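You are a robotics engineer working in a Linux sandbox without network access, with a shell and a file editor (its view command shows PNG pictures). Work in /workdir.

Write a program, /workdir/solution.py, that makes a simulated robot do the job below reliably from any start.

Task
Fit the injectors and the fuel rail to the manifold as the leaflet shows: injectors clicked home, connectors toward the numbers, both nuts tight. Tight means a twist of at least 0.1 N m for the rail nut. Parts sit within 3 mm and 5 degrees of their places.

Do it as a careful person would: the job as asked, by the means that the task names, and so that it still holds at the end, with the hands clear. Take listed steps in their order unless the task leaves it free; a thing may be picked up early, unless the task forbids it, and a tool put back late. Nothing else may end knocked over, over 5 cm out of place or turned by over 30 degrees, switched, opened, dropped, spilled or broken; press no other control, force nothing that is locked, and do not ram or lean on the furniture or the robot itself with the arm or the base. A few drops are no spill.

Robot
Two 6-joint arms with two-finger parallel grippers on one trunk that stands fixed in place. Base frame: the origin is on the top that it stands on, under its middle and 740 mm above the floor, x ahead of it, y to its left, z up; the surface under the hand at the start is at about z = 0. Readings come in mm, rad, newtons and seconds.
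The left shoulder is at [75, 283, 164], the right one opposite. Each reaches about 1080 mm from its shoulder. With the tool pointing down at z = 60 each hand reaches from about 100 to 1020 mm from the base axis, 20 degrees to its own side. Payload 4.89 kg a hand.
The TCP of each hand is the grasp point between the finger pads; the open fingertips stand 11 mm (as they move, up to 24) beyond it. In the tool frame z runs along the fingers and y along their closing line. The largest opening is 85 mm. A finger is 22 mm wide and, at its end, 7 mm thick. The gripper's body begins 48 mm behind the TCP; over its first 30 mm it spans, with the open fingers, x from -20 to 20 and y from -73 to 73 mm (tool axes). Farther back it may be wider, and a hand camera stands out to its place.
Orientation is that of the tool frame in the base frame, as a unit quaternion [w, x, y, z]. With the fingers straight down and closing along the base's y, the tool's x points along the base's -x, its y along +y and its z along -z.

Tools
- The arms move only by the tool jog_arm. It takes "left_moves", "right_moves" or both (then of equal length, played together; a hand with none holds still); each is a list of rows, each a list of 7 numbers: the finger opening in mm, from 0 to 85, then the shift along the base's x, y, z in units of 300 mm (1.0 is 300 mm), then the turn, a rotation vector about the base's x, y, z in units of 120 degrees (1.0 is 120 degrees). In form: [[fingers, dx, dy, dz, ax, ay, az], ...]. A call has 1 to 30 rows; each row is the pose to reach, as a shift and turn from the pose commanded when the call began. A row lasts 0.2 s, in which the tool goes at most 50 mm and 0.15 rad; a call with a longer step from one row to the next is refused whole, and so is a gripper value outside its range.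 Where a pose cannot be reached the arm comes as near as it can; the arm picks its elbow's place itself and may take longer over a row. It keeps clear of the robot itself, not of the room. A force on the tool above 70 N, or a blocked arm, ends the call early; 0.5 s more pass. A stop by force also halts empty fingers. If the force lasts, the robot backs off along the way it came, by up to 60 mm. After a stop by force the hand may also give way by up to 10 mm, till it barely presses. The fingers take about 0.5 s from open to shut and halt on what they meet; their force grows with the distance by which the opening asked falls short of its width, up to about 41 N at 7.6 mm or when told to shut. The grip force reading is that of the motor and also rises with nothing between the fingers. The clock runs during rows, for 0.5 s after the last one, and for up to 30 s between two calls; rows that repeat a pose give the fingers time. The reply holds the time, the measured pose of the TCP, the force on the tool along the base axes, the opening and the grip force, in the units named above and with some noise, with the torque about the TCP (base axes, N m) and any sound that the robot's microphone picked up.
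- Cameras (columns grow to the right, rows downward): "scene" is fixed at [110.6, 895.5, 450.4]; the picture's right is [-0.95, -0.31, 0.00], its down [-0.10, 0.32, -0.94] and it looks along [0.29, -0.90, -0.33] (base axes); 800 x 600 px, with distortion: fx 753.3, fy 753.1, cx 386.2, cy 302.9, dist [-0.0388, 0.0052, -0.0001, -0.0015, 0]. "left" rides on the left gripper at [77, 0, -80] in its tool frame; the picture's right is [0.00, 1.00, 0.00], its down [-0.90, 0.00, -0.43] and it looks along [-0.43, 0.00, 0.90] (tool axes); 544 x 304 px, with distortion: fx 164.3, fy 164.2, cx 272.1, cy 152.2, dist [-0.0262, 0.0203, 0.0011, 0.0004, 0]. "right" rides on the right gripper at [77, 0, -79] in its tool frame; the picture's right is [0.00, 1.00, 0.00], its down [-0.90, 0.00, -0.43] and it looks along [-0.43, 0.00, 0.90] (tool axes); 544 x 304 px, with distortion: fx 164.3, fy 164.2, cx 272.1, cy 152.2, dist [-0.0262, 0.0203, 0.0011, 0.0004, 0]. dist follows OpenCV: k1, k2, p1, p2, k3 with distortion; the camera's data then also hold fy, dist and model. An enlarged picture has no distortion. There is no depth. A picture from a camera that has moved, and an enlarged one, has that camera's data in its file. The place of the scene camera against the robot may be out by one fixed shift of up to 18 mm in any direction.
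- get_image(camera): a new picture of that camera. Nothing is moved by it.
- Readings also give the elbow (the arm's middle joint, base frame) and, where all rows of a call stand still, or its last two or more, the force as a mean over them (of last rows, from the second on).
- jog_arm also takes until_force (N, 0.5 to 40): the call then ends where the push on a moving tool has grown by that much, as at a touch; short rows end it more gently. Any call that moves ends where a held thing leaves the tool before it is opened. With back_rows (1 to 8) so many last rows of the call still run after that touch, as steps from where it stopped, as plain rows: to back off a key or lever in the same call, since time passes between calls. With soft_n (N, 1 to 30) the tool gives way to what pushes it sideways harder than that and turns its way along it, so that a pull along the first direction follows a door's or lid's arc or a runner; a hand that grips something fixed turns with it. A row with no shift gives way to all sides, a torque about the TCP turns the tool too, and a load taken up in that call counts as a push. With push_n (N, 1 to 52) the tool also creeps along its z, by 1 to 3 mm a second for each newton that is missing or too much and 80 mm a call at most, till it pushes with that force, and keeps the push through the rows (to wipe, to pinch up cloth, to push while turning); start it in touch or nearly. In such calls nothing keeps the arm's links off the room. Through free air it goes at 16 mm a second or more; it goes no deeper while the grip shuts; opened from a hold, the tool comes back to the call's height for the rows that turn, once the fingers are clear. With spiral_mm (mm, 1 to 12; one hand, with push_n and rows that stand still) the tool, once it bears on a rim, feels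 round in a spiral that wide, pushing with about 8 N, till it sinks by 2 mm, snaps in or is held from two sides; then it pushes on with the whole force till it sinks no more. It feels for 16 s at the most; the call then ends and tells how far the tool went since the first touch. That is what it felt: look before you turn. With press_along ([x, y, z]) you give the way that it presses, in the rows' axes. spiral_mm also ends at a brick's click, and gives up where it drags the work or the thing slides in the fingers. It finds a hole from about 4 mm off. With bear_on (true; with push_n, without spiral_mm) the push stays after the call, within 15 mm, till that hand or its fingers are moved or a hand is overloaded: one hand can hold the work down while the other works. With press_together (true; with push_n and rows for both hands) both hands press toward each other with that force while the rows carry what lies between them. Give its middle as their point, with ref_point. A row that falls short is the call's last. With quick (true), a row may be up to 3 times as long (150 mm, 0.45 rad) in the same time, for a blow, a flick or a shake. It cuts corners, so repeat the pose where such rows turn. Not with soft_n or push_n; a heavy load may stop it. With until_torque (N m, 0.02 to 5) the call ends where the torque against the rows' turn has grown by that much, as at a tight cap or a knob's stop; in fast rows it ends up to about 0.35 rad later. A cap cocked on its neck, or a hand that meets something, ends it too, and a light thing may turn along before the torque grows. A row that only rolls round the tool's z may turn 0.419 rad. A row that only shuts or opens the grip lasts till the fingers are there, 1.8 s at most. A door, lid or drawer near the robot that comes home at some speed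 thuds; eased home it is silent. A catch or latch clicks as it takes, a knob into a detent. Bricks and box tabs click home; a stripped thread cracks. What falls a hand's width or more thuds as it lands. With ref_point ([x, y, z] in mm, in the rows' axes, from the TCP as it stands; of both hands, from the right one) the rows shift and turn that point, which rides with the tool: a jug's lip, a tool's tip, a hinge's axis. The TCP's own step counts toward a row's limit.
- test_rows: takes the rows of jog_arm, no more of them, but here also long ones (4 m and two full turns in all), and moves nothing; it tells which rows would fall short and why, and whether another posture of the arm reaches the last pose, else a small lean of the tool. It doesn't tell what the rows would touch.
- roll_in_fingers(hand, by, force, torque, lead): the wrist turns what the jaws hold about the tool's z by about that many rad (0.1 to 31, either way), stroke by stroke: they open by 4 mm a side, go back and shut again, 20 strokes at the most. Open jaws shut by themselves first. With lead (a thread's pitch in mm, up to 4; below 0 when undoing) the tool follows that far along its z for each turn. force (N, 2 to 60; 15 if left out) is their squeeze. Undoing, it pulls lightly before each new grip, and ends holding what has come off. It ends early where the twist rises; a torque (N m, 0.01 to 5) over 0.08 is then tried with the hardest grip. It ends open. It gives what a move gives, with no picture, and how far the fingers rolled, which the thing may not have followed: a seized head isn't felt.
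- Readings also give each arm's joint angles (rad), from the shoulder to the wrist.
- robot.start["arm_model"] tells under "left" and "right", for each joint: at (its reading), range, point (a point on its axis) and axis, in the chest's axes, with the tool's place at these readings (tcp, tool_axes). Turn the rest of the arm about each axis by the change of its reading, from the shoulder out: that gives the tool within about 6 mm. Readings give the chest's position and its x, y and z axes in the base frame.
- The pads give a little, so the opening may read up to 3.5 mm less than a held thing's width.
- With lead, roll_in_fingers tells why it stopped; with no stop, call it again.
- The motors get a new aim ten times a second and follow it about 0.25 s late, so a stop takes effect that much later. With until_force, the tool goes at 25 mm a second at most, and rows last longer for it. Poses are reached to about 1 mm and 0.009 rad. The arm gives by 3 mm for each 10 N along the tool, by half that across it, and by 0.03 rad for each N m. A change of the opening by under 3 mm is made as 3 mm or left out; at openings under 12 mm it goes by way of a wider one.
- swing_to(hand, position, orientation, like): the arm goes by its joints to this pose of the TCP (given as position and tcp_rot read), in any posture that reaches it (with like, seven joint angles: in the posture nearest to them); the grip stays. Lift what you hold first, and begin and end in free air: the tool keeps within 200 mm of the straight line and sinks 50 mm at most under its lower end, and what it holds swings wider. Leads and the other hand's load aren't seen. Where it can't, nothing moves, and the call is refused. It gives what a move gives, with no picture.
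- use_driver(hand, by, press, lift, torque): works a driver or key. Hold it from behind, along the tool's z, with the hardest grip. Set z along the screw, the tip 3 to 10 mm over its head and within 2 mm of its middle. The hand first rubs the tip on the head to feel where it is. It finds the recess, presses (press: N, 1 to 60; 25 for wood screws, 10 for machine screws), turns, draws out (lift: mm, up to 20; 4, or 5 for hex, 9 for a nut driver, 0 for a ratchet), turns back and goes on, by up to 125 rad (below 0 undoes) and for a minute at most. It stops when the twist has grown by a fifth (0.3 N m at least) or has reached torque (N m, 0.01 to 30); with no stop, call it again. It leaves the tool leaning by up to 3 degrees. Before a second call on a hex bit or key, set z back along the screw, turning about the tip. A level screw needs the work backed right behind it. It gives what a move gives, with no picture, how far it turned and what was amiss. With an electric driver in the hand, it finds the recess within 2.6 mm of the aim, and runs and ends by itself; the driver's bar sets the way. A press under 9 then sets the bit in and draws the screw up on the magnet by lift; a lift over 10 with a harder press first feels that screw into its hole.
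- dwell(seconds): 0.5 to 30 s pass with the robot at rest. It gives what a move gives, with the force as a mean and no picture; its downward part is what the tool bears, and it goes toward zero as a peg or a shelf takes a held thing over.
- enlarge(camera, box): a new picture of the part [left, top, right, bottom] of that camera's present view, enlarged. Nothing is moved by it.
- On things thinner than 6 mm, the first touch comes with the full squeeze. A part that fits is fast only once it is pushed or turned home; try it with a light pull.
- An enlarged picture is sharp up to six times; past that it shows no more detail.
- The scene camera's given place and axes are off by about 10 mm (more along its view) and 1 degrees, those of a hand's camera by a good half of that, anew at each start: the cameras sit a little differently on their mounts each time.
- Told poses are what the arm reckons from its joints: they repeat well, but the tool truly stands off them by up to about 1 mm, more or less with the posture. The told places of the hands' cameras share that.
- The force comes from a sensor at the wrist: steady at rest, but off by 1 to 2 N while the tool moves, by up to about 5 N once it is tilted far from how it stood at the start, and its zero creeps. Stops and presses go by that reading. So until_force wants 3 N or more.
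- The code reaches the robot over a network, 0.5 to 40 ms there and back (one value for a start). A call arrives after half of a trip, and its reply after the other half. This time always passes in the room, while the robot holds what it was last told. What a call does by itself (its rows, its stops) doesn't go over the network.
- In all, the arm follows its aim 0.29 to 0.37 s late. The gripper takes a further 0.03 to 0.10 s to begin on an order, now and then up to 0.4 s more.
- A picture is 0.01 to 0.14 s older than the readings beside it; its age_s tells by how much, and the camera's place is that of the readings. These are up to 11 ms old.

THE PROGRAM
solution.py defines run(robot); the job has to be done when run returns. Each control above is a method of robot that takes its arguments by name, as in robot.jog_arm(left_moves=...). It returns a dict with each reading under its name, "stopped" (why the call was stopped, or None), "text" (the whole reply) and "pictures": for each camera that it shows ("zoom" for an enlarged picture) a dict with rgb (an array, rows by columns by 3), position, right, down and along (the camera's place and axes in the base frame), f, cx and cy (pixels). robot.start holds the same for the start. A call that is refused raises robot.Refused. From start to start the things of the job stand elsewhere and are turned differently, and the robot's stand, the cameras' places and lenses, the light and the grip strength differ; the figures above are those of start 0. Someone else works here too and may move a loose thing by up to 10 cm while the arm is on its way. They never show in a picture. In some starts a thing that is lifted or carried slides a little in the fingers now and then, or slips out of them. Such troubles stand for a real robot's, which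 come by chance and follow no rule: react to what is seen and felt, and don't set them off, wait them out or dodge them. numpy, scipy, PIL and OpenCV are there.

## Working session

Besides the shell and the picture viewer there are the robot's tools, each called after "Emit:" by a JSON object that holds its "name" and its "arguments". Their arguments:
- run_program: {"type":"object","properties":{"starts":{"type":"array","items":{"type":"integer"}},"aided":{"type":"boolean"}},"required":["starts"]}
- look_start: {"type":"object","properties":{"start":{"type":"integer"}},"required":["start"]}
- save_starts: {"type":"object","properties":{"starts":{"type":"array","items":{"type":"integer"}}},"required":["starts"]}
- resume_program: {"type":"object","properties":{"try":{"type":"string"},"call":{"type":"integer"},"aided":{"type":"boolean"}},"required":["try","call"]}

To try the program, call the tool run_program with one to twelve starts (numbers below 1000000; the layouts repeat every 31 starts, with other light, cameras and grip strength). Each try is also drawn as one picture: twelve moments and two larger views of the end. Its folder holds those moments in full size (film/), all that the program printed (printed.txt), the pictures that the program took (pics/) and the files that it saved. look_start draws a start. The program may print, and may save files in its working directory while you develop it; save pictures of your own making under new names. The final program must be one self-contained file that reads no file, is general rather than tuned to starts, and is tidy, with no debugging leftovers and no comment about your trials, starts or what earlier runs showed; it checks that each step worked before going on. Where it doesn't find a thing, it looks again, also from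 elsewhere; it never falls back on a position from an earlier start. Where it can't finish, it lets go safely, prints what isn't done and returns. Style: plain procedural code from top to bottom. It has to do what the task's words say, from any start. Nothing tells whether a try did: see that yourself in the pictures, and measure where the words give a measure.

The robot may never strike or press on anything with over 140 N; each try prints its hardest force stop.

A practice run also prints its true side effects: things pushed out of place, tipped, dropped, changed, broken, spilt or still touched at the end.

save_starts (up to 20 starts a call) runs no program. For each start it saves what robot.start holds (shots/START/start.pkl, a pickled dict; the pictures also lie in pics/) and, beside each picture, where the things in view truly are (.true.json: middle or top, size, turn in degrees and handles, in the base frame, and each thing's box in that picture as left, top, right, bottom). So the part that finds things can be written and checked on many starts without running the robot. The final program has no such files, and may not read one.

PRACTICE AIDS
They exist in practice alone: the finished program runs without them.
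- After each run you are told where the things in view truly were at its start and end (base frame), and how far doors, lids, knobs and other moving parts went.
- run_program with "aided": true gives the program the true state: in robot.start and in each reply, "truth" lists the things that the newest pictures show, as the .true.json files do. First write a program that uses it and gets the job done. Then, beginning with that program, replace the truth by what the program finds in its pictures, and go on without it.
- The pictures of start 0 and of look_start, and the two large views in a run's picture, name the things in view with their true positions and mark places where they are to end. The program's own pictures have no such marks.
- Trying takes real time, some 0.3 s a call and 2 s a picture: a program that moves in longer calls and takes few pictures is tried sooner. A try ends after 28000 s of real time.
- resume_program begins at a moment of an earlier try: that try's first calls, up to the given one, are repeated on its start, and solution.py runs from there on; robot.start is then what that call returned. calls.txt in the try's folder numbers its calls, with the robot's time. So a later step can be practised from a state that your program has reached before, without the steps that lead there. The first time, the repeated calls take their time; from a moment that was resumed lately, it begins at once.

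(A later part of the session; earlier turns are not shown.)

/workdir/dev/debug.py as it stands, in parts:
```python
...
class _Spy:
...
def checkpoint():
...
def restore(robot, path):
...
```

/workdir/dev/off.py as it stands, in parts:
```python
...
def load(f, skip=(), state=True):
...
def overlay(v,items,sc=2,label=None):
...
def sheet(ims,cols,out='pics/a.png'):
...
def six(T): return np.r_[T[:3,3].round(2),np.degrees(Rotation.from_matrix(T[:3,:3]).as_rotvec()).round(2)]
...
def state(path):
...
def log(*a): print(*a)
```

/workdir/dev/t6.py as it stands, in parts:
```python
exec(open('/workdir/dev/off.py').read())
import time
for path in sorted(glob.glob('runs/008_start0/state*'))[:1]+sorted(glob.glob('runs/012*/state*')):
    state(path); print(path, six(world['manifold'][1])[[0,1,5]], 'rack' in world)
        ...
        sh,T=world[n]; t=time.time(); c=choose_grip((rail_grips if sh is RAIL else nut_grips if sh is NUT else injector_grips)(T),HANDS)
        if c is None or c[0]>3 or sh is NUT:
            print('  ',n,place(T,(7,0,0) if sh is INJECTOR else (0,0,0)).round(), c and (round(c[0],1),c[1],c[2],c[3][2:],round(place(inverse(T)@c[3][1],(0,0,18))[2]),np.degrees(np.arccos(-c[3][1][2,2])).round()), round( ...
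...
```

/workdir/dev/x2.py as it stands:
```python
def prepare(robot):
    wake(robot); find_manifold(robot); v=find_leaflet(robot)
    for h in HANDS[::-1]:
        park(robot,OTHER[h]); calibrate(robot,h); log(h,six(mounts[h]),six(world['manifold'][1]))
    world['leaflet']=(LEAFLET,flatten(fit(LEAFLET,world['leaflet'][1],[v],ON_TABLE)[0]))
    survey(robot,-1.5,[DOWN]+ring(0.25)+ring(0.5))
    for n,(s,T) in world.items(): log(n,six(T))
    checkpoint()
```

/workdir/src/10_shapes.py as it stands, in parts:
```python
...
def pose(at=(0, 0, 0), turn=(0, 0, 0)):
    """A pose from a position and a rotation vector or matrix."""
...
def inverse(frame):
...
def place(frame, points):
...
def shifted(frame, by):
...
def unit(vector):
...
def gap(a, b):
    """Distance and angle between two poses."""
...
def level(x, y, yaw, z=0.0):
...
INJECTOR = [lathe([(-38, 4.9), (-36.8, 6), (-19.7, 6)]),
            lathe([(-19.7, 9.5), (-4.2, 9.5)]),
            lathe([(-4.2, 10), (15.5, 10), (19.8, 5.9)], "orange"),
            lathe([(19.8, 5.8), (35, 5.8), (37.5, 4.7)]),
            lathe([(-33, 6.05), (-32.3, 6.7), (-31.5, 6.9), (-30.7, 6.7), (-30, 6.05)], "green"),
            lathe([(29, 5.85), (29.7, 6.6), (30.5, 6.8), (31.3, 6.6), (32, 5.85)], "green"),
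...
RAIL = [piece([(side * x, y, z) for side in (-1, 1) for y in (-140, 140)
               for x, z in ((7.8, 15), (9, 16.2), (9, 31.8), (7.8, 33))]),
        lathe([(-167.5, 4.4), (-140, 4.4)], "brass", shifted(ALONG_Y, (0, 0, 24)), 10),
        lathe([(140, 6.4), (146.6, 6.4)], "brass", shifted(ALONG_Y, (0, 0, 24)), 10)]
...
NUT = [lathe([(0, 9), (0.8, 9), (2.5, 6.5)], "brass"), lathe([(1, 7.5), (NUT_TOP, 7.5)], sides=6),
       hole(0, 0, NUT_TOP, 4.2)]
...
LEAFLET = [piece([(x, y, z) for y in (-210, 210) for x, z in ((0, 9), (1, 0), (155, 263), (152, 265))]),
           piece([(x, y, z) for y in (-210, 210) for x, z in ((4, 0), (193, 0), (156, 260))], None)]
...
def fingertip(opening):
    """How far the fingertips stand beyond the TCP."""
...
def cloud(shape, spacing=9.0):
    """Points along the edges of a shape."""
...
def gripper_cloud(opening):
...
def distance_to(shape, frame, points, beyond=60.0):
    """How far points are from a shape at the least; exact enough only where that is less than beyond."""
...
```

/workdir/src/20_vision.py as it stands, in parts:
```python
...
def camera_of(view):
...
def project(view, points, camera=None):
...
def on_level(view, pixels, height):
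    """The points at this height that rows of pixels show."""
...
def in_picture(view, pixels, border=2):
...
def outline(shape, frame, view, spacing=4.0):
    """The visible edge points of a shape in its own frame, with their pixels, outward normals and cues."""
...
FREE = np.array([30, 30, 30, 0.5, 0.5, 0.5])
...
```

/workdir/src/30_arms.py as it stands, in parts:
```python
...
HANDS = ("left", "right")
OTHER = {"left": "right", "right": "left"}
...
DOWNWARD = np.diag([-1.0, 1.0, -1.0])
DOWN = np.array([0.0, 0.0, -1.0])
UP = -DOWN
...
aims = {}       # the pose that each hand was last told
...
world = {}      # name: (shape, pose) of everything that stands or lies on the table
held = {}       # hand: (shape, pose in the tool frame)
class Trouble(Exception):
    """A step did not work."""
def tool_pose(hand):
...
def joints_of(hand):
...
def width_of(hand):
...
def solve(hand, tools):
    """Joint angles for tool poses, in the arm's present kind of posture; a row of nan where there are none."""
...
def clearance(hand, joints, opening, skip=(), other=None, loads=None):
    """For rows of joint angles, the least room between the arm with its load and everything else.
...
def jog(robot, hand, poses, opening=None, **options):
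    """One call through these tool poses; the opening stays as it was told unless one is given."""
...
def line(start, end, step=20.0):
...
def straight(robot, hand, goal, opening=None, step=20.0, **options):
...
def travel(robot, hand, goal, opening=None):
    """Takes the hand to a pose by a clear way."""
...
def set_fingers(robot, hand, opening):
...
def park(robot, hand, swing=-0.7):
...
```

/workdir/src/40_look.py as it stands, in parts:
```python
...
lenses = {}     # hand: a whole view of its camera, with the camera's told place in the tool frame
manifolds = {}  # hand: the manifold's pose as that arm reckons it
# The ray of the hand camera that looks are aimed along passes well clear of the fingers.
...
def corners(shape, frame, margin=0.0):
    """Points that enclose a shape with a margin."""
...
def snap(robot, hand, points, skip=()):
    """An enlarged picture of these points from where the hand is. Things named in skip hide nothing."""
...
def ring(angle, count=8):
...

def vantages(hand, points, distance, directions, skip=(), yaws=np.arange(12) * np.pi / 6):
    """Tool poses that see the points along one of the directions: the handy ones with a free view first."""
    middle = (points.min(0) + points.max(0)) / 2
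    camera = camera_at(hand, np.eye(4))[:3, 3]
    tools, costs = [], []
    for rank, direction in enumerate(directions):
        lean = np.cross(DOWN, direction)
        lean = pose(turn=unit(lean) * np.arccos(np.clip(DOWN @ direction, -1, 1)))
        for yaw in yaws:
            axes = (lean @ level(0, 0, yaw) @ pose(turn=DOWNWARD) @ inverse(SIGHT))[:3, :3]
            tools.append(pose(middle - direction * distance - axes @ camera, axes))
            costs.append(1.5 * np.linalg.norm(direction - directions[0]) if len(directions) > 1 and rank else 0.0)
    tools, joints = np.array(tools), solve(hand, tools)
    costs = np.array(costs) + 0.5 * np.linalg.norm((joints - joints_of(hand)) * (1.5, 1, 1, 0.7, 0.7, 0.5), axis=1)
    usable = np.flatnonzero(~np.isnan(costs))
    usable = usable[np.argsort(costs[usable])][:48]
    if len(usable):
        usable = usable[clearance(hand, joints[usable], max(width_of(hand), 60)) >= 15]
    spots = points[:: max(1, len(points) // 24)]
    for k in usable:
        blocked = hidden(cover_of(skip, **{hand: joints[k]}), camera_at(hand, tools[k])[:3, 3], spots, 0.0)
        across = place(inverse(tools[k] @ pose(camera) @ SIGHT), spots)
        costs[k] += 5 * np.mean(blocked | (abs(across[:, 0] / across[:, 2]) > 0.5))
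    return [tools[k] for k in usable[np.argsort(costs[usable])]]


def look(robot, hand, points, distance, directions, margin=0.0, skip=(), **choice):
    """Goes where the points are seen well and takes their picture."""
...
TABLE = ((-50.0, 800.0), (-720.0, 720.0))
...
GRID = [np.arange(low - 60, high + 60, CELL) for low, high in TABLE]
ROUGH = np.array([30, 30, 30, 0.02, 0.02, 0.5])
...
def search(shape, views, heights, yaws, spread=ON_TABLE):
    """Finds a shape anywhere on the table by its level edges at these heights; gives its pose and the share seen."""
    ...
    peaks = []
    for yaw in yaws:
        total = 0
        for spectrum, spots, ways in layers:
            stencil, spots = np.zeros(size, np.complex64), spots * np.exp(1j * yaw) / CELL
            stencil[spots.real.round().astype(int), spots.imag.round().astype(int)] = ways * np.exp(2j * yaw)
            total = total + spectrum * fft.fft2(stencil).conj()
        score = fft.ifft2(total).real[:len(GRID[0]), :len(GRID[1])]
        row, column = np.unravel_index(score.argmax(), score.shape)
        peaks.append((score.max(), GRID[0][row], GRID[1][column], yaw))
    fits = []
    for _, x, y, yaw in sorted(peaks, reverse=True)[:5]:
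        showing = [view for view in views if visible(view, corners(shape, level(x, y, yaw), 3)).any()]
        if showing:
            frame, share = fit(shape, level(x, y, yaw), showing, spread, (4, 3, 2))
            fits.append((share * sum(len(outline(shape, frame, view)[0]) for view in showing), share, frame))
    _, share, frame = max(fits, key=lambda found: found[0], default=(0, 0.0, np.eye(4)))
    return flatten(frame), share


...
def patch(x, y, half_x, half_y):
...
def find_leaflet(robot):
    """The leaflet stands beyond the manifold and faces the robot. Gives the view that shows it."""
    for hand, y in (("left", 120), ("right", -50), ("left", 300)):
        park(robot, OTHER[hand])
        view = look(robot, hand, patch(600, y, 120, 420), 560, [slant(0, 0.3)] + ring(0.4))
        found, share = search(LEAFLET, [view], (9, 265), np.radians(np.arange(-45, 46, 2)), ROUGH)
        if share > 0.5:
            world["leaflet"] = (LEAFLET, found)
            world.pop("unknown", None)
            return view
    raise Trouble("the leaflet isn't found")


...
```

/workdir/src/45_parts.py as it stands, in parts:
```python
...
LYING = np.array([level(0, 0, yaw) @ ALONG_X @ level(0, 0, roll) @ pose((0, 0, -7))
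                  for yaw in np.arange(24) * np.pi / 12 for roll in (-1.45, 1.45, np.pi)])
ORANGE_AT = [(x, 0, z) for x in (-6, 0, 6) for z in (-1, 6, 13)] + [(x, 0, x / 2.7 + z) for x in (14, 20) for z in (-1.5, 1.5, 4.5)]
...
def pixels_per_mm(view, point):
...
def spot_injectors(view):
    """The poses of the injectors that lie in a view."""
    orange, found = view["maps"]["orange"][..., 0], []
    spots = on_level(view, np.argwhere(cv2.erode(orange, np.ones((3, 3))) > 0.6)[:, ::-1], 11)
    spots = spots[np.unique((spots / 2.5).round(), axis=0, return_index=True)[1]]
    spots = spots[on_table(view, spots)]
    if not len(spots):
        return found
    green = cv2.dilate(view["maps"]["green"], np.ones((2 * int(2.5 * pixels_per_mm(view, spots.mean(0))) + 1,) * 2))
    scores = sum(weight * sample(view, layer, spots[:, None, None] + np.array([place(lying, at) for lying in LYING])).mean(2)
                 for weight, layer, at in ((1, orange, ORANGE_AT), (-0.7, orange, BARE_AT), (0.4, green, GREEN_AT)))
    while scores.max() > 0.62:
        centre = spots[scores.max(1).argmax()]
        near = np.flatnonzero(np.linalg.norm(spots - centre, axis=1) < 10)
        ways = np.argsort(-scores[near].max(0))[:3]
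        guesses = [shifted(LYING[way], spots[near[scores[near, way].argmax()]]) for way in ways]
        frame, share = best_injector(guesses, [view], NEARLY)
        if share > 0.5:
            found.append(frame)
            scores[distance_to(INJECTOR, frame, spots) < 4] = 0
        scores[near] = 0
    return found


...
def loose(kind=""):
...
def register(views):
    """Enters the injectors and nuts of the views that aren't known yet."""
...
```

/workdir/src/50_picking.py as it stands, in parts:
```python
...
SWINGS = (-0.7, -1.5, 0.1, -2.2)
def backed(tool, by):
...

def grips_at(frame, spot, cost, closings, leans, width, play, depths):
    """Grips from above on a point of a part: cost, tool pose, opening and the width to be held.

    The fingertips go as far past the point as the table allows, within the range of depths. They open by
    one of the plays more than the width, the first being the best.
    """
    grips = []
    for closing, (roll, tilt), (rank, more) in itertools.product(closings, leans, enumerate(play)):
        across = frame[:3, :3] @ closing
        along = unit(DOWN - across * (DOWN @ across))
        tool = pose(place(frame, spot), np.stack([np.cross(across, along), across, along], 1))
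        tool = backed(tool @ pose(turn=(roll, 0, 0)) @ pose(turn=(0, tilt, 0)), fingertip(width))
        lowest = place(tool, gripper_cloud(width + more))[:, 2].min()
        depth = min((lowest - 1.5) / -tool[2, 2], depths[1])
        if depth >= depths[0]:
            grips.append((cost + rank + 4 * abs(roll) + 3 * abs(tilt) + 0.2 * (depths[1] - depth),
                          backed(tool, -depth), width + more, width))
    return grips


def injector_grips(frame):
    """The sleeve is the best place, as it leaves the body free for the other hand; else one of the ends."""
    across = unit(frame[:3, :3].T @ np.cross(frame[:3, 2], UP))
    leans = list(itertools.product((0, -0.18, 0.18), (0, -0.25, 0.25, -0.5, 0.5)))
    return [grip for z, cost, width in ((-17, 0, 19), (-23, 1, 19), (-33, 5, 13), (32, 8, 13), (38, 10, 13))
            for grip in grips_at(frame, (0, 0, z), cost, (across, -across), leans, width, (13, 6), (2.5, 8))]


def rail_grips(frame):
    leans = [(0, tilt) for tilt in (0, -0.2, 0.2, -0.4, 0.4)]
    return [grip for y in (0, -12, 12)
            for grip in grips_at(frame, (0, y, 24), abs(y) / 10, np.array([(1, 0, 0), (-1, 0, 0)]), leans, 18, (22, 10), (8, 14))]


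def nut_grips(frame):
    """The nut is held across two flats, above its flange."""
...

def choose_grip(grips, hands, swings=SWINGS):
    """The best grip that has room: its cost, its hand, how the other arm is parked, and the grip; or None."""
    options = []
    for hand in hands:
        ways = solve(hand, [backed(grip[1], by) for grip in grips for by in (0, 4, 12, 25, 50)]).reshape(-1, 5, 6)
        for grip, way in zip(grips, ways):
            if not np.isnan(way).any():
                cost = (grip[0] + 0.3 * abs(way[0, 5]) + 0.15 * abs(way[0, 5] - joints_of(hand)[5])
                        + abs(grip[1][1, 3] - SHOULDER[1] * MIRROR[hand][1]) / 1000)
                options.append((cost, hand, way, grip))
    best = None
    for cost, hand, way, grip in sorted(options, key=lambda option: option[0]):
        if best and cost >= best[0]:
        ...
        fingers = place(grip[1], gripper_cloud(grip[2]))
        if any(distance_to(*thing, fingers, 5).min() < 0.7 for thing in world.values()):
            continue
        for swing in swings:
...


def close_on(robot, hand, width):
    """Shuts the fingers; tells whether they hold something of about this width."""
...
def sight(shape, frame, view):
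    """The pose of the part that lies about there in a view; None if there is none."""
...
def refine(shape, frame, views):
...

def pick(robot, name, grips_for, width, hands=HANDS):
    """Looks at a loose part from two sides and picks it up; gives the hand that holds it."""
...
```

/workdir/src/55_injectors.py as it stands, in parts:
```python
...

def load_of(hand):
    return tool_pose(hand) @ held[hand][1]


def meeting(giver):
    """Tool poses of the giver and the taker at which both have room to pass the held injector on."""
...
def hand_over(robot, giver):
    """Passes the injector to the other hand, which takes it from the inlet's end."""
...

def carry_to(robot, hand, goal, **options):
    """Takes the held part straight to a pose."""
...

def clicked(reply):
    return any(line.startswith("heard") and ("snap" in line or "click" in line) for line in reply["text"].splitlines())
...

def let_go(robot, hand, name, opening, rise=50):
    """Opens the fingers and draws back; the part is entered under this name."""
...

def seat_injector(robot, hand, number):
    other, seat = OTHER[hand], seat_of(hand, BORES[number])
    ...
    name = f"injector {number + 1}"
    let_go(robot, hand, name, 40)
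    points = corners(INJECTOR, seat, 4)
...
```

View /workdir/pics/a.png

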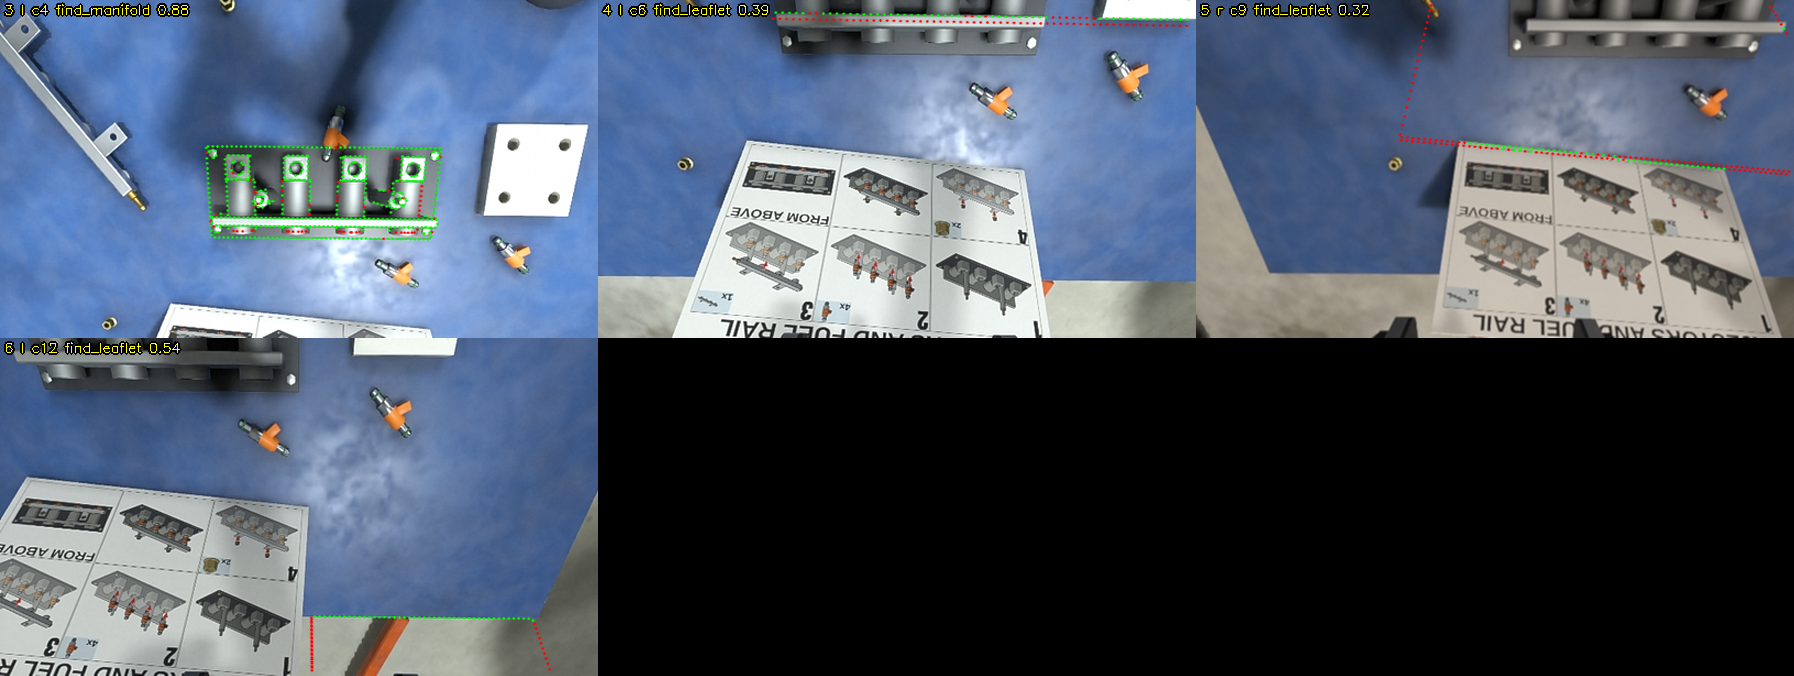

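```bash
cd /workdir && sed -i 's/search(LEAFLET, \[view\], (9, 265)/search(LEAFLET, [view], range(9, 170, 20)/' src/40_look.py && cat > dev/t7.py <<'EOF'
exec(open('/workdir/dev/off.py').read())
import time
for run in sorted(glob.glob('runs/012*')):
    v=load(run+'/v004.pkl'); t=time.time(); T,s=search(LEAFLET,[v],range(9,170,20),np.radians(np.arange(-45,46,2)),ROUGH); print(run[9:],place(T,(96.5,0,0))[:2].round(),round(s,2),round(time.time()-t,1),end='; ')
ims=[]
for st,n in ((5,2),(7,3),(3,3),(1,2),(11,3),(11,2)):
    state(glob.glob(f'runs/012_start{st}/state*')[0]); T=world[f'loose injector {n}'][1]; c=[]
    for k in range(4,25):
        v=load(f'runs/012_start{st}/v{k:03d}.pkl',['manifold'],False); P=corners(INJECTOR,T)
        if in_picture(v,project(v,P)).all():
            eye=camera_of(v)[:3,3]; c.append((-unit(eye-T[:3,3])[2],v))
    for _,v in sorted(c,key=lambda a:a[0])[:2]:
        p=project(v,T[:3,3]); s=300/(130*pixels_per_mm(v,T[:3,3])); M=np.array([[s,0,150-s*p[0]],[0,s,150-s*p[1]]])
        im=cv2.warpAffine(v['rgb'][:,:,::-1],M,(300,300),flags=cv2.INTER_CUBIC); cv2.putText(im,str(st),(4,18),0,.6,(0,255,255),2); ims.append(im)
sheet(ims,6)
EOF
python3 dev/t7.py
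```

```text
start1 [639. 126.] 0.93 1.2; start10 [655.  95.] 0.94 1.2; start11 [598. 197.] 0.91 1.2; start3 [658. 109.] 0.98 1.2; start4 [633.  37.] 0.92 1.3; start5 [850. 240.] 0.7 1.2; start6 [547.  -5.] 0.98 1.2; start7 [632. 112.] 0.88 1.3; start8 [672. -17.] 0.88 1.1; start9 [598.  32.] 0.92 1.3; 
```

View /workdir/pics/a.png

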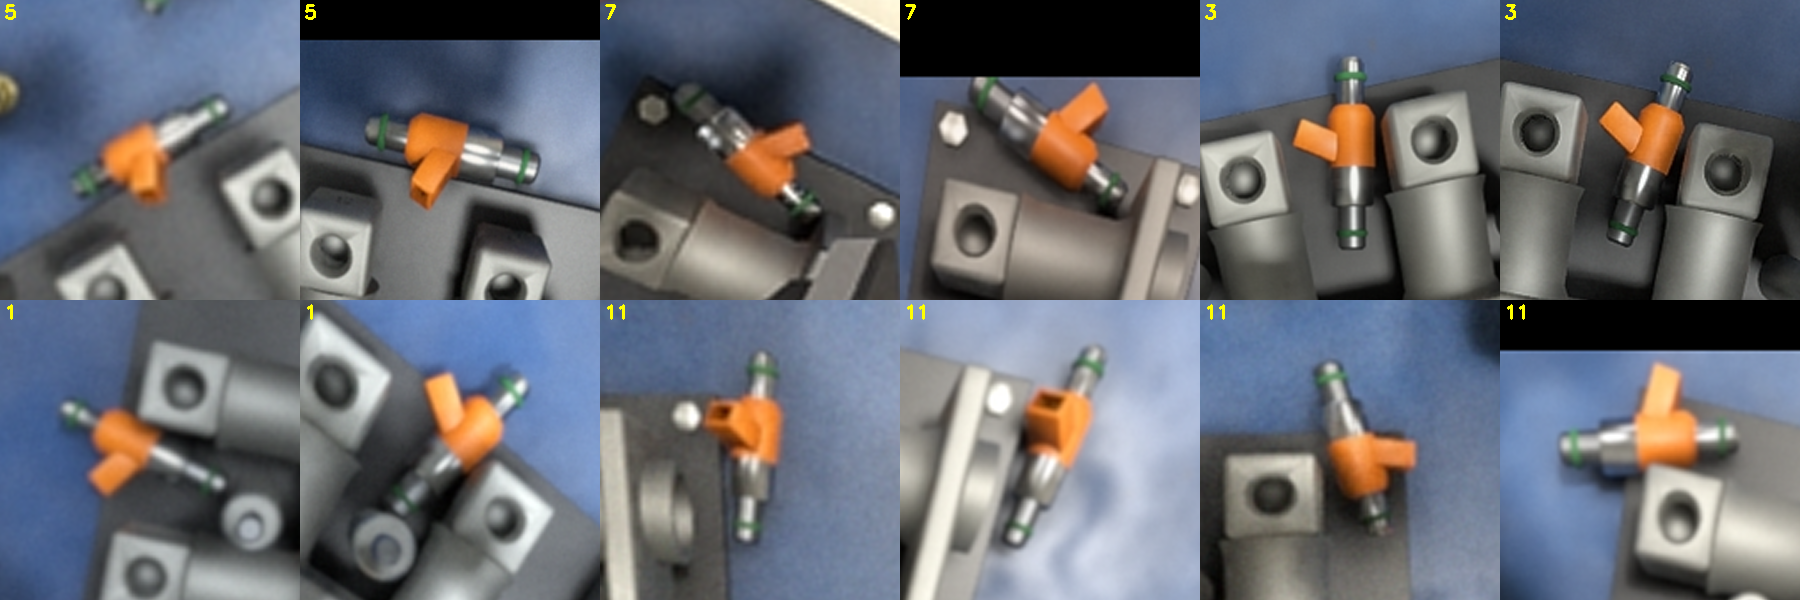

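```bash
cd /workdir && cat > dev/t7.py <<'EOF'
exec(open('/workdir/dev/off.py').read())
v=load('runs/012_start5/v004.pkl'); 
_f=fit
def fit(*a,**k):
    T,s=_f(*a,**k); print(six(a[1]),six(T),round(s,2),len(outline(LEAFLET,T,v)[0])); return T,s
T,s=search(LEAFLET,[v],range(9,170,20),np.radians(np.arange(-45,46,2)),ROUGH)
sheet([overlay(v,[(LEAFLET,T)],1.2),overlay(v,[(LEAFLET,level(457,209,-.012))],1.2)],2)
EOF
python3 dev/t7.py
```

```text
[751. 240.   0.   0.   0.  -1.] [753.12 240.58   5.19   0.04  -0.01  -0.59] 0.7 82
[760. 252.   0.   0.   0.   1.] [756.32 249.98   0.01   0.01  -0.    -0.62] 0.64 81
[754. 252.   0.   0.   0.  -3.] [756.19 249.33   0.22   0.    -0.    -0.62] 0.64 82
[757. -48.   0.   0.   0.   3.] [757.26 -56.24   5.91  -0.03  -0.     2.1 ] 0.39 79
[751. 255.   0.   0.   0.  -5.] [751.14 256.45  -0.08  -0.     0.    -4.92] 0.36 82
```

View /workdir/pics/a.png

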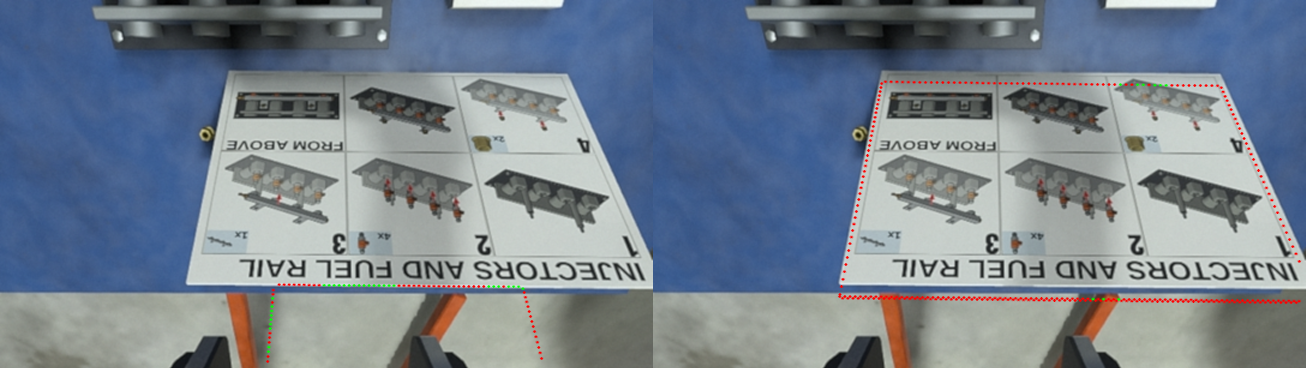

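```bash
cd /workdir && python3 - <<'EOF'
p='src/40_look.py'; s=open(p).read()
a=s.index('        row, column = np.unravel_index(score.argmax(), score.shape)\n        peaks'); b=s.index('        showing = [view')
s=s[:a]+'''        for _ in range(3):
            row, column = np.unravel_index(score.argmax(), score.shape)
            peaks.append((score[row, column], level(GRID[0][row], GRID[1][column], yaw)))
            score[max(row - 12, 0):row + 13, max(column - 12, 0):column + 13] = 0
    guesses, fits = [], []
    for _, guess in sorted(peaks, key=lambda peak: -peak[0]):
        if len(guesses) == 7 or any((np.array(gap(guess, other)) < (36, 0.2)).all() for other in guesses):
            continue
        guesses.append(guess)
'''+s[b:]
s=s.replace("corners(shape, level(x, y, yaw), 3)","corners(shape, guess, 3)").replace("fit(shape, level(x, y, yaw), showing, spread, (4, 3, 2))","fit(shape, guess, showing, spread, (5, 4, 3, 2))")
s=s.replace("        if share > 0.5:\n            world[\"leaflet\"]","        if share > 0.6 and found[0, 3] < TABLE[0][1] - 120:\n            world[\"leaflet\"]")
open(p,'w').write(s)

p='src/45_parts.py'; s=open(p).read()
s=s.replace("for roll in (-1.45, 1.45, np.pi)])","for roll in (-1.45, 1.45, -2.5, 2.5)])")
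s=s.replace('''    spots = on_level(view, np.argwhere(cv2.erode(orange, np.ones((3, 3))) > 0.6)[:, ::-1], 11)''','''    spots = on_level(view, np.argwhere(cv2.erode(orange, np.ones((3, 3))) > 0.6)[:, ::-1], 13)''')
s=s.replace("ways = np.argsort(-scores[near].max(0))[:3]","ways = np.argsort(-scores[near].max(0))[:4]")
open(p,'w').write(s)

p='src/50_picking.py'; s=open(p).read()
a=s.index('def grips_at'); b=s.index('def choose_grip')
s=s[:a]+'''def grips_at(frame, spot, cost, closings, leans, width, play, depths):
    """Grips from above on a point of a part: cost, tool pose, opening and the width to be held.

    The fingers open by one of the plays more than the width, and their tips go past the point by one of the
    depths; the first of each is the best.
    """
    grips = []
    for closing, (roll, tilt) in itertools.product(closings, leans):
        across = frame[:3, :3] @ closing
        along = unit(DOWN - across * (DOWN @ across))
        tool = pose(place(frame, spot), np.stack([np.cross(across, along), across, along], 1))
        tool = tool @ pose(turn=(roll, 0, 0)) @ pose(turn=(0, tilt, 0))
        for (rank, more), depth in itertools.product(enumerate(play), depths):
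            grip = backed(tool, fingertip(width) - depth)
            if place(grip, gripper_cloud(width + more))[:, 2].min() > 1.2:
                grips.append((cost + rank + 4 * abs(roll) + 3 * abs(tilt) + (depths[0] - depth) ** 2 / 10, grip, width + more, width))
    return grips


def grips_for(shape, frame):
    tilts = (0, -0.25, 0.25, -0.5, 0.5)
    if shape is RAIL:
        sides, leans = np.array([(1, 0, 0), (-1, 0, 0)]), [(0, tilt) for tilt in tilts]
        return [grip for y in (0, -12, 12) for grip in grips_at(frame, (0, y, 24), abs(y) / 8, sides, leans, 18, (22, 10), (13, 9))]
    if shape is NUT:
        flats = [level(0, 0, np.pi / 6 + k * np.pi / 3)[:3, 0] for k in range(6)]
        return grips_at(frame, (0, 0, 8), 0, flats, [(0, tilt) for tilt in tilts], 13, (15, 8), (4, 2, 0))
    # The sleeve is the best place on an injector, as it leaves the body free for the other hand.
    across = unit(frame[:3, :3].T @ np.cross(frame[:3, 2], UP))
    leans = list(itertools.product((0, -0.18, 0.18, -0.35, 0.35), tilts))
    return [grip for z, cost, width in ((-17, 0, 19), (-23, 1, 19), (-33, 6, 13), (32, 8, 13), (38, 10, 13))
            for grip in grips_at(frame, (0, 0, z), cost, (across, -across), leans, width, (13, 6), (7.5, 5.5, 3.5, 2))]


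'''+s[b:]
s=s.replace('''def choose_grip(grips, hands, swings=SWINGS):
    """The best grip that has room: its cost, its hand, how the other arm is parked, and the grip; or None."""
    options = []
''','''def choose_grip(name, hands=HANDS, swings=SWINGS):
    """The best grip on a part that has room: its cost, its hand, how the other arm is parked, and the grip; or None."""
    options, grips = [], []
    near = [thing for thing in world.values() if distance_to(*thing, world[name][1][None, :3, 3], 150)[0] < 150]
    for grip in grips_for(*world[name]):
        grips.append(grip)
''').replace('''    for grip in grips_for(*world[name]):
        grips.append(grip)
''','''    grips = grips_for(*world[name])
''').replace("    options, grips = [], []\n","    options = []\n").replace("for thing in world.values()):\n            continue","for thing in near):\n            continue")
a=s.index('def pick(')
s=s[:a]+'''def look_around(robot, hand, frame):
    """Enters what lies near a place."""
    view = look(robot, hand, patch(*frame[:2, 3], 150, 150), 400, [DOWN] + ring(0.3) + ring(0.6), skip=loose())
    register([view])


def inspect(robot, name):
    """Measures a loose part from two sides; gives the views. A part that isn't there any more is forgotten."""
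    shape, frame = world[name]
    choice = choose_grip(name)
    hand, swing = choice[1:3] if choice else ("right" if frame[1, 3] > 0 else "left", -1.5)
    park(robot, OTHER[hand], swing)
    distance = 320 if shape is RAIL else 200
    views = [look(robot, hand, corners(shape, frame), distance, [DOWN] + ring(0.25) + ring(0.5), 25, [name])]
    found = sight(shape, frame, views[0])
    if found is None:
        del world[name]
        look_around(robot, hand, frame)
        raise Trouble(f"the {name} isn't where it was")
    world[name] = (shape, found)
    first = unit(found[:3, 3] - camera_of(views[0])[:3, 3])
    directions = [direction for direction in ring(0.55, 12) + ring(0.3) if direction @ first < 0.92]
    views.append(look(robot, hand, corners(shape, found), distance, directions, 12, [name], prefer=0))
    world[name] = (shape, confirm(shape, found, views))
    return views


def confirm(shape, frame, views):
    """The part's pose from all these views, if the newest shows it where the others did."""
    found, share = refine(shape, frame, views)
    newest = fit(shape, found, views[-1:], FREE / 100, [max(2, round(0.6 * pixels_per_mm(views[-1], found[:3, 3])))])[1]
    log('confirm', six(found), round(share, 2), round(newest, 2), six(inverse(frame) @ found))
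    if min(share, newest) < 0.4:
        raise Trouble("the part has moved")
    return found


def pick(robot, name):
    """Picks up a loose part; gives the hand that holds it."""
    views, shape = inspect(robot, name), world[name][0]
    choice = choose_grip(name)
    if choice is None:
        raise Trouble(f"there is no room to grip the {name}")
    _, hand, swing, grip = choice
    park(robot, OTHER[hand], swing)
    travel(robot, hand, backed(grip[1], 50), 50)
    views.append(snap(robot, hand, corners(*world[name], 8), [name]))
    world[name] = (shape, confirm(*world[name], views))
    choice = choose_grip(name, [hand], [None])
    if choice is None:
        raise Trouble(f"there is no room to grip the {name}")
    _, tool, opening, width = choice[3]
    log('grip', hand, swing, round(choice[0], 1), six(inverse(world[name][1]) @ tool), opening)
    travel(robot, hand, backed(tool, 50), opening)
    straight(robot, hand, backed(tool, 22))
    straight(robot, hand, tool, step=5, until_force=8)
    if not close_on(robot, hand, width):
        raise Trouble(f"the {name} isn't gripped")
    held[hand] = (shape, inverse(tool_pose(hand)) @ world.pop(name)[1])
    straight(robot, hand, backed(tool, 50), step=10)
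    return hand


def load_of(hand):
    return tool_pose(hand) @ held[hand][1]


def carry_to(robot, hand, goal, **options):
    """Takes the held part straight to a pose."""
    straight(robot, hand, goal @ inverse(held[hand][1]), **options)


def feel_to(robot, hand, goal, force):
    """Takes the held part slowly toward a pose until it touches."""
    return jog(robot, hand, line(aims[hand], goal @ inverse(held[hand][1]), 3), until_force=force)


def let_go(robot, hand, name, rise=50):
    """Opens the fingers and draws back; the part is entered under this name."""
    world[name] = (held[hand][0], load_of(hand))
    del held[hand]
    set_fingers(robot, hand, max(width_of(hand) + 16, 32))
    straight(robot, hand, backed(tool_pose(hand), rise), step=30)


def put_down(robot, hand, kind):
    """Lays the held part on a free place of the table."""
    shape, in_hand = held[hand]
    frame = pose(turn=DOWNWARD) @ in_hand
    axis = frame[:3, 2]
    upright = np.sign(axis[2]) * UP if abs(axis[2]) > 0.7 else unit(axis * (1, 1, 0))
    frame = pose(turn=unit(np.cross(axis, upright)) * np.arccos(np.clip(axis @ upright, -1, 1))) @ pose(turn=frame[:3, :3])
    points = np.vstack([place(frame, cloud(shape)), place(frame @ inverse(in_hand), gripper_cloud(width_of(hand)))])
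    frame[2, 3] = -points[:, 2].min()
    goals = np.array([level(x, y, yaw) @ frame for x, y, yaw in
                      itertools.product(range(150, 600, 40), range(-460, 461, 40), np.arange(8) * np.pi / 4)])
    joints = solve(hand, shifted(goals, UP * 40) @ inverse(in_hand))
    costs = np.linalg.norm(joints - joints_of(hand), axis=1) + abs(goals[:, 1, 3]) / 500
    body = place(inverse(frame), points[points[:, 2] < points[:, 2].min() + 40][::5])
    for k in np.argsort(costs)[:np.isfinite(costs).sum()]:
        if (all(distance_to(*thing, place(goals[k], body)).min() > 40 for thing in world.values())
                and clearance(hand, joints[k], width_of(hand))[0] >= 18):
            travel(robot, hand, shifted(goals[k], UP * 40) @ inverse(in_hand))
            carry_to(robot, hand, shifted(goals[k], UP * 15))
            feel_to(robot, hand, shifted(goals[k], DOWN * 6), 5)
            name = f"loose {kind} {next(serials)}"
            let_go(robot, hand, name)
            return name
    raise Trouble("there is no free place on the table")
'''
open(p,'w').write(s)

p='src/40_look.py'; s=open(p).read()
s=s.replace("def vantages(hand, points, distance, directions, skip=(), yaws=np.arange(12) * np.pi / 6):","def vantages(hand, points, distance, directions, skip=(), yaws=np.arange(12) * np.pi / 6, prefer=1.5):")
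s=s.replace('''the handy ones with a free view first."""''','''the handy ones with a free view first.

    prefer tells how much the first direction is preferred.
    """''')
s=s.replace("    for rank, direction in enumerate(directions):","    for direction in directions:").replace("costs.append(1.5 * np.linalg.norm(direction - directions[0]) if len(directions) > 1 and rank else 0.0)","costs.append(prefer * np.linalg.norm(direction - directions[0]))")
open(p,'w').write(s)

p='src/55_injectors.py'; s=open(p).read()
a=s.index('def carry_to'); b=s.index('def clicked'); s=s[:a]+s[b:]
a=s.index('def let_go'); b=s.index('def seat_injector'); s=s[:a]+s[b:]
a=s.index('def load_of'); b=s.index('def meeting'); s=s[:a]+s[b:]
s=s.replace("let_go(robot, hand, name, 40)","let_go(robot, hand, name)")
open(p,'w').write(s)
EOF
cat > dev/x3.py <<'EOF'
def run(robot):
    robot=_Spy(robot); restore(robot,'008_start0/state0051.pkl'); [next(serials) for _ in range(20)]
    manifolds.update(left=level(336.27,30.85,np.radians(-.12)),right=level(335.6,30.4,np.radians(.05)))
    try:
      for k in range(4):
        name=min(loose('inj'),key=lambda n:gap(world[n][1],manifolds['left'])[0])
        h=pick(robot,name)
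        if place(inverse(held[h][1]),(0,0,18))[2]>0:
            h=pick(robot,put_down(robot,h,'injector'))
        h=hand_over(robot,h)
        seat_injector(robot,h,k)
        checkpoint()
      h=pick(robot,'loose rail')
      snap(robot,h,corners(RAIL,load_of(h)))
    finally: checkpoint()
EOF
dev/build.sh dev/x2.py dev/x3.py; sed -i "s/c=choose_grip(.*,HANDS)/c=choose_grip(n)/; s/if c is None or c\[0\]>3 or sh is NUT/if c is None or c[0]>3/" dev/t6.py; python3 dev/t6.py | sed 's/np.float64//g; s/loose //' | grep -v ^runs;  sed -i 's/^ims=\[\]/raise SystemExit/' dev/t7.py; cat > dev/t7.py <<'EOF'
exec(open('/workdir/dev/off.py').read())
import time
for run in sorted(glob.glob('runs/012*')):
    v=load(run+'/v004.pkl'); t=time.time(); T,s=search(LEAFLET,[v],range(9,170,20),np.radians(np.arange(-45,46,2)),ROUGH); print(run[9:],place(T,(96.5,0,0))[:2].round(),round(s,2),round(time.time()-t,1),end='; ')
EOF
python3 dev/t7.py
```

```text
1399 solution.py
   injector 2 [298.  72.  10.] ((8.6), 'right', -0.7, (26, 13), 32, (0.0)) 0.3
   injector 2 [320. -42.  10.] ((10.7), 'left', -0.7, (26, 13), 38, (0.0)) 0.4
   injector 2 [261. 278.  10.] ((3.1), 'right', 0.1, (32, 19), -23, (10.0)) 0.2
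   injector 3 [390. 273.   8.] ((8.4), 'left', -0.7, (25, 19), -17, (20.0)) 0.2
   injector 3 [328.  30.  10.] ((11.1), 'left', -0.7, (26, 13), 33, (14.0)) 0.2
   injector 2 [301.  34.  10.] ((7.9), 'left', -0.7, (25, 19), -17, (20.0)) 0.3
   injector 0 [242. 298.  10.] ((9.2), 'left', -0.7, (26, 13), 32, (14.0)) 0.2
   injector 3 [359. 293.  10.] ((4.8), 'left', -0.7, (32, 19), -17, (20.0)) 0.5
   injector 0 [243. -14.  10.] ((6.0), 'right', -0.7, (25, 19), -17, (10.0)) 0.3
start1 [639. 126.] 0.93 1.3; start10 [655.  95.] 0.94 1.2; start11 [598. 197.] 0.91 1.2; start3 [658. 109.] 0.98 1.2; start4 [633.  37.] 0.92 1.3; start5 [851. 239.] 0.7 1.2; start6 [547.  -5.] 0.97 1.2; start7 [632. 112.] 0.88 1.2; start8 [672. -17.] 0.88 1.2; start9 [598.  32.] 0.93 1.2; 
```

Emit:
{"name": "resume_program", "arguments": {"try": "008_start0", "call": 51, "aided": true}}

```text
start 0: the program ran to its end; ended at 408 s after 174 calls; force stops 0; side effects: fr rail is still touched; picture: runs/013_start0/film.png
truly, at the start (base frame, mm): fuel rail middle [186.0, -211.0, 17.0], turned 163.0 degrees; orange injector middle [451.0, 99.0, 13.0], turned 21.0 degrees; orange injector middle [437.0, 299.0, 9.0], turned -36.0 degrees; orange injector middle [153.0, 325.0, 9.0], turned -148.0 degrees; orange injector middle [298.0, 72.0, 15.0], turned -169.0 degrees; rail nut middle [553.0, -346.0, 7.0], turned 148.0 degrees; rail nut middle [461.0, -59.0, 7.0], turned -126.0 degrees; fuel rail leaflet middle [612.0, 178.0, 133.0], turned -92.0 degrees
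truly, at the end (base frame, mm): fuel rail middle [186.0, -211.0, 67.0], turned 163.0 degrees; orange injector middle [328.0, 68.0, 72.0], turned -90.0 degrees; orange injector middle [328.0, -8.0, 72.0], turned -90.0 degrees; orange injector middle [328.0, -84.0, 72.0], turned -90.0 degrees; orange injector middle [328.0, 144.0, 72.0], turned -91.0 degrees; rail nut middle [553.0, -346.0, 7.0], turned 148.0 degrees; rail nut middle [461.0, -59.0, 7.0], turned -126.0 degrees
```

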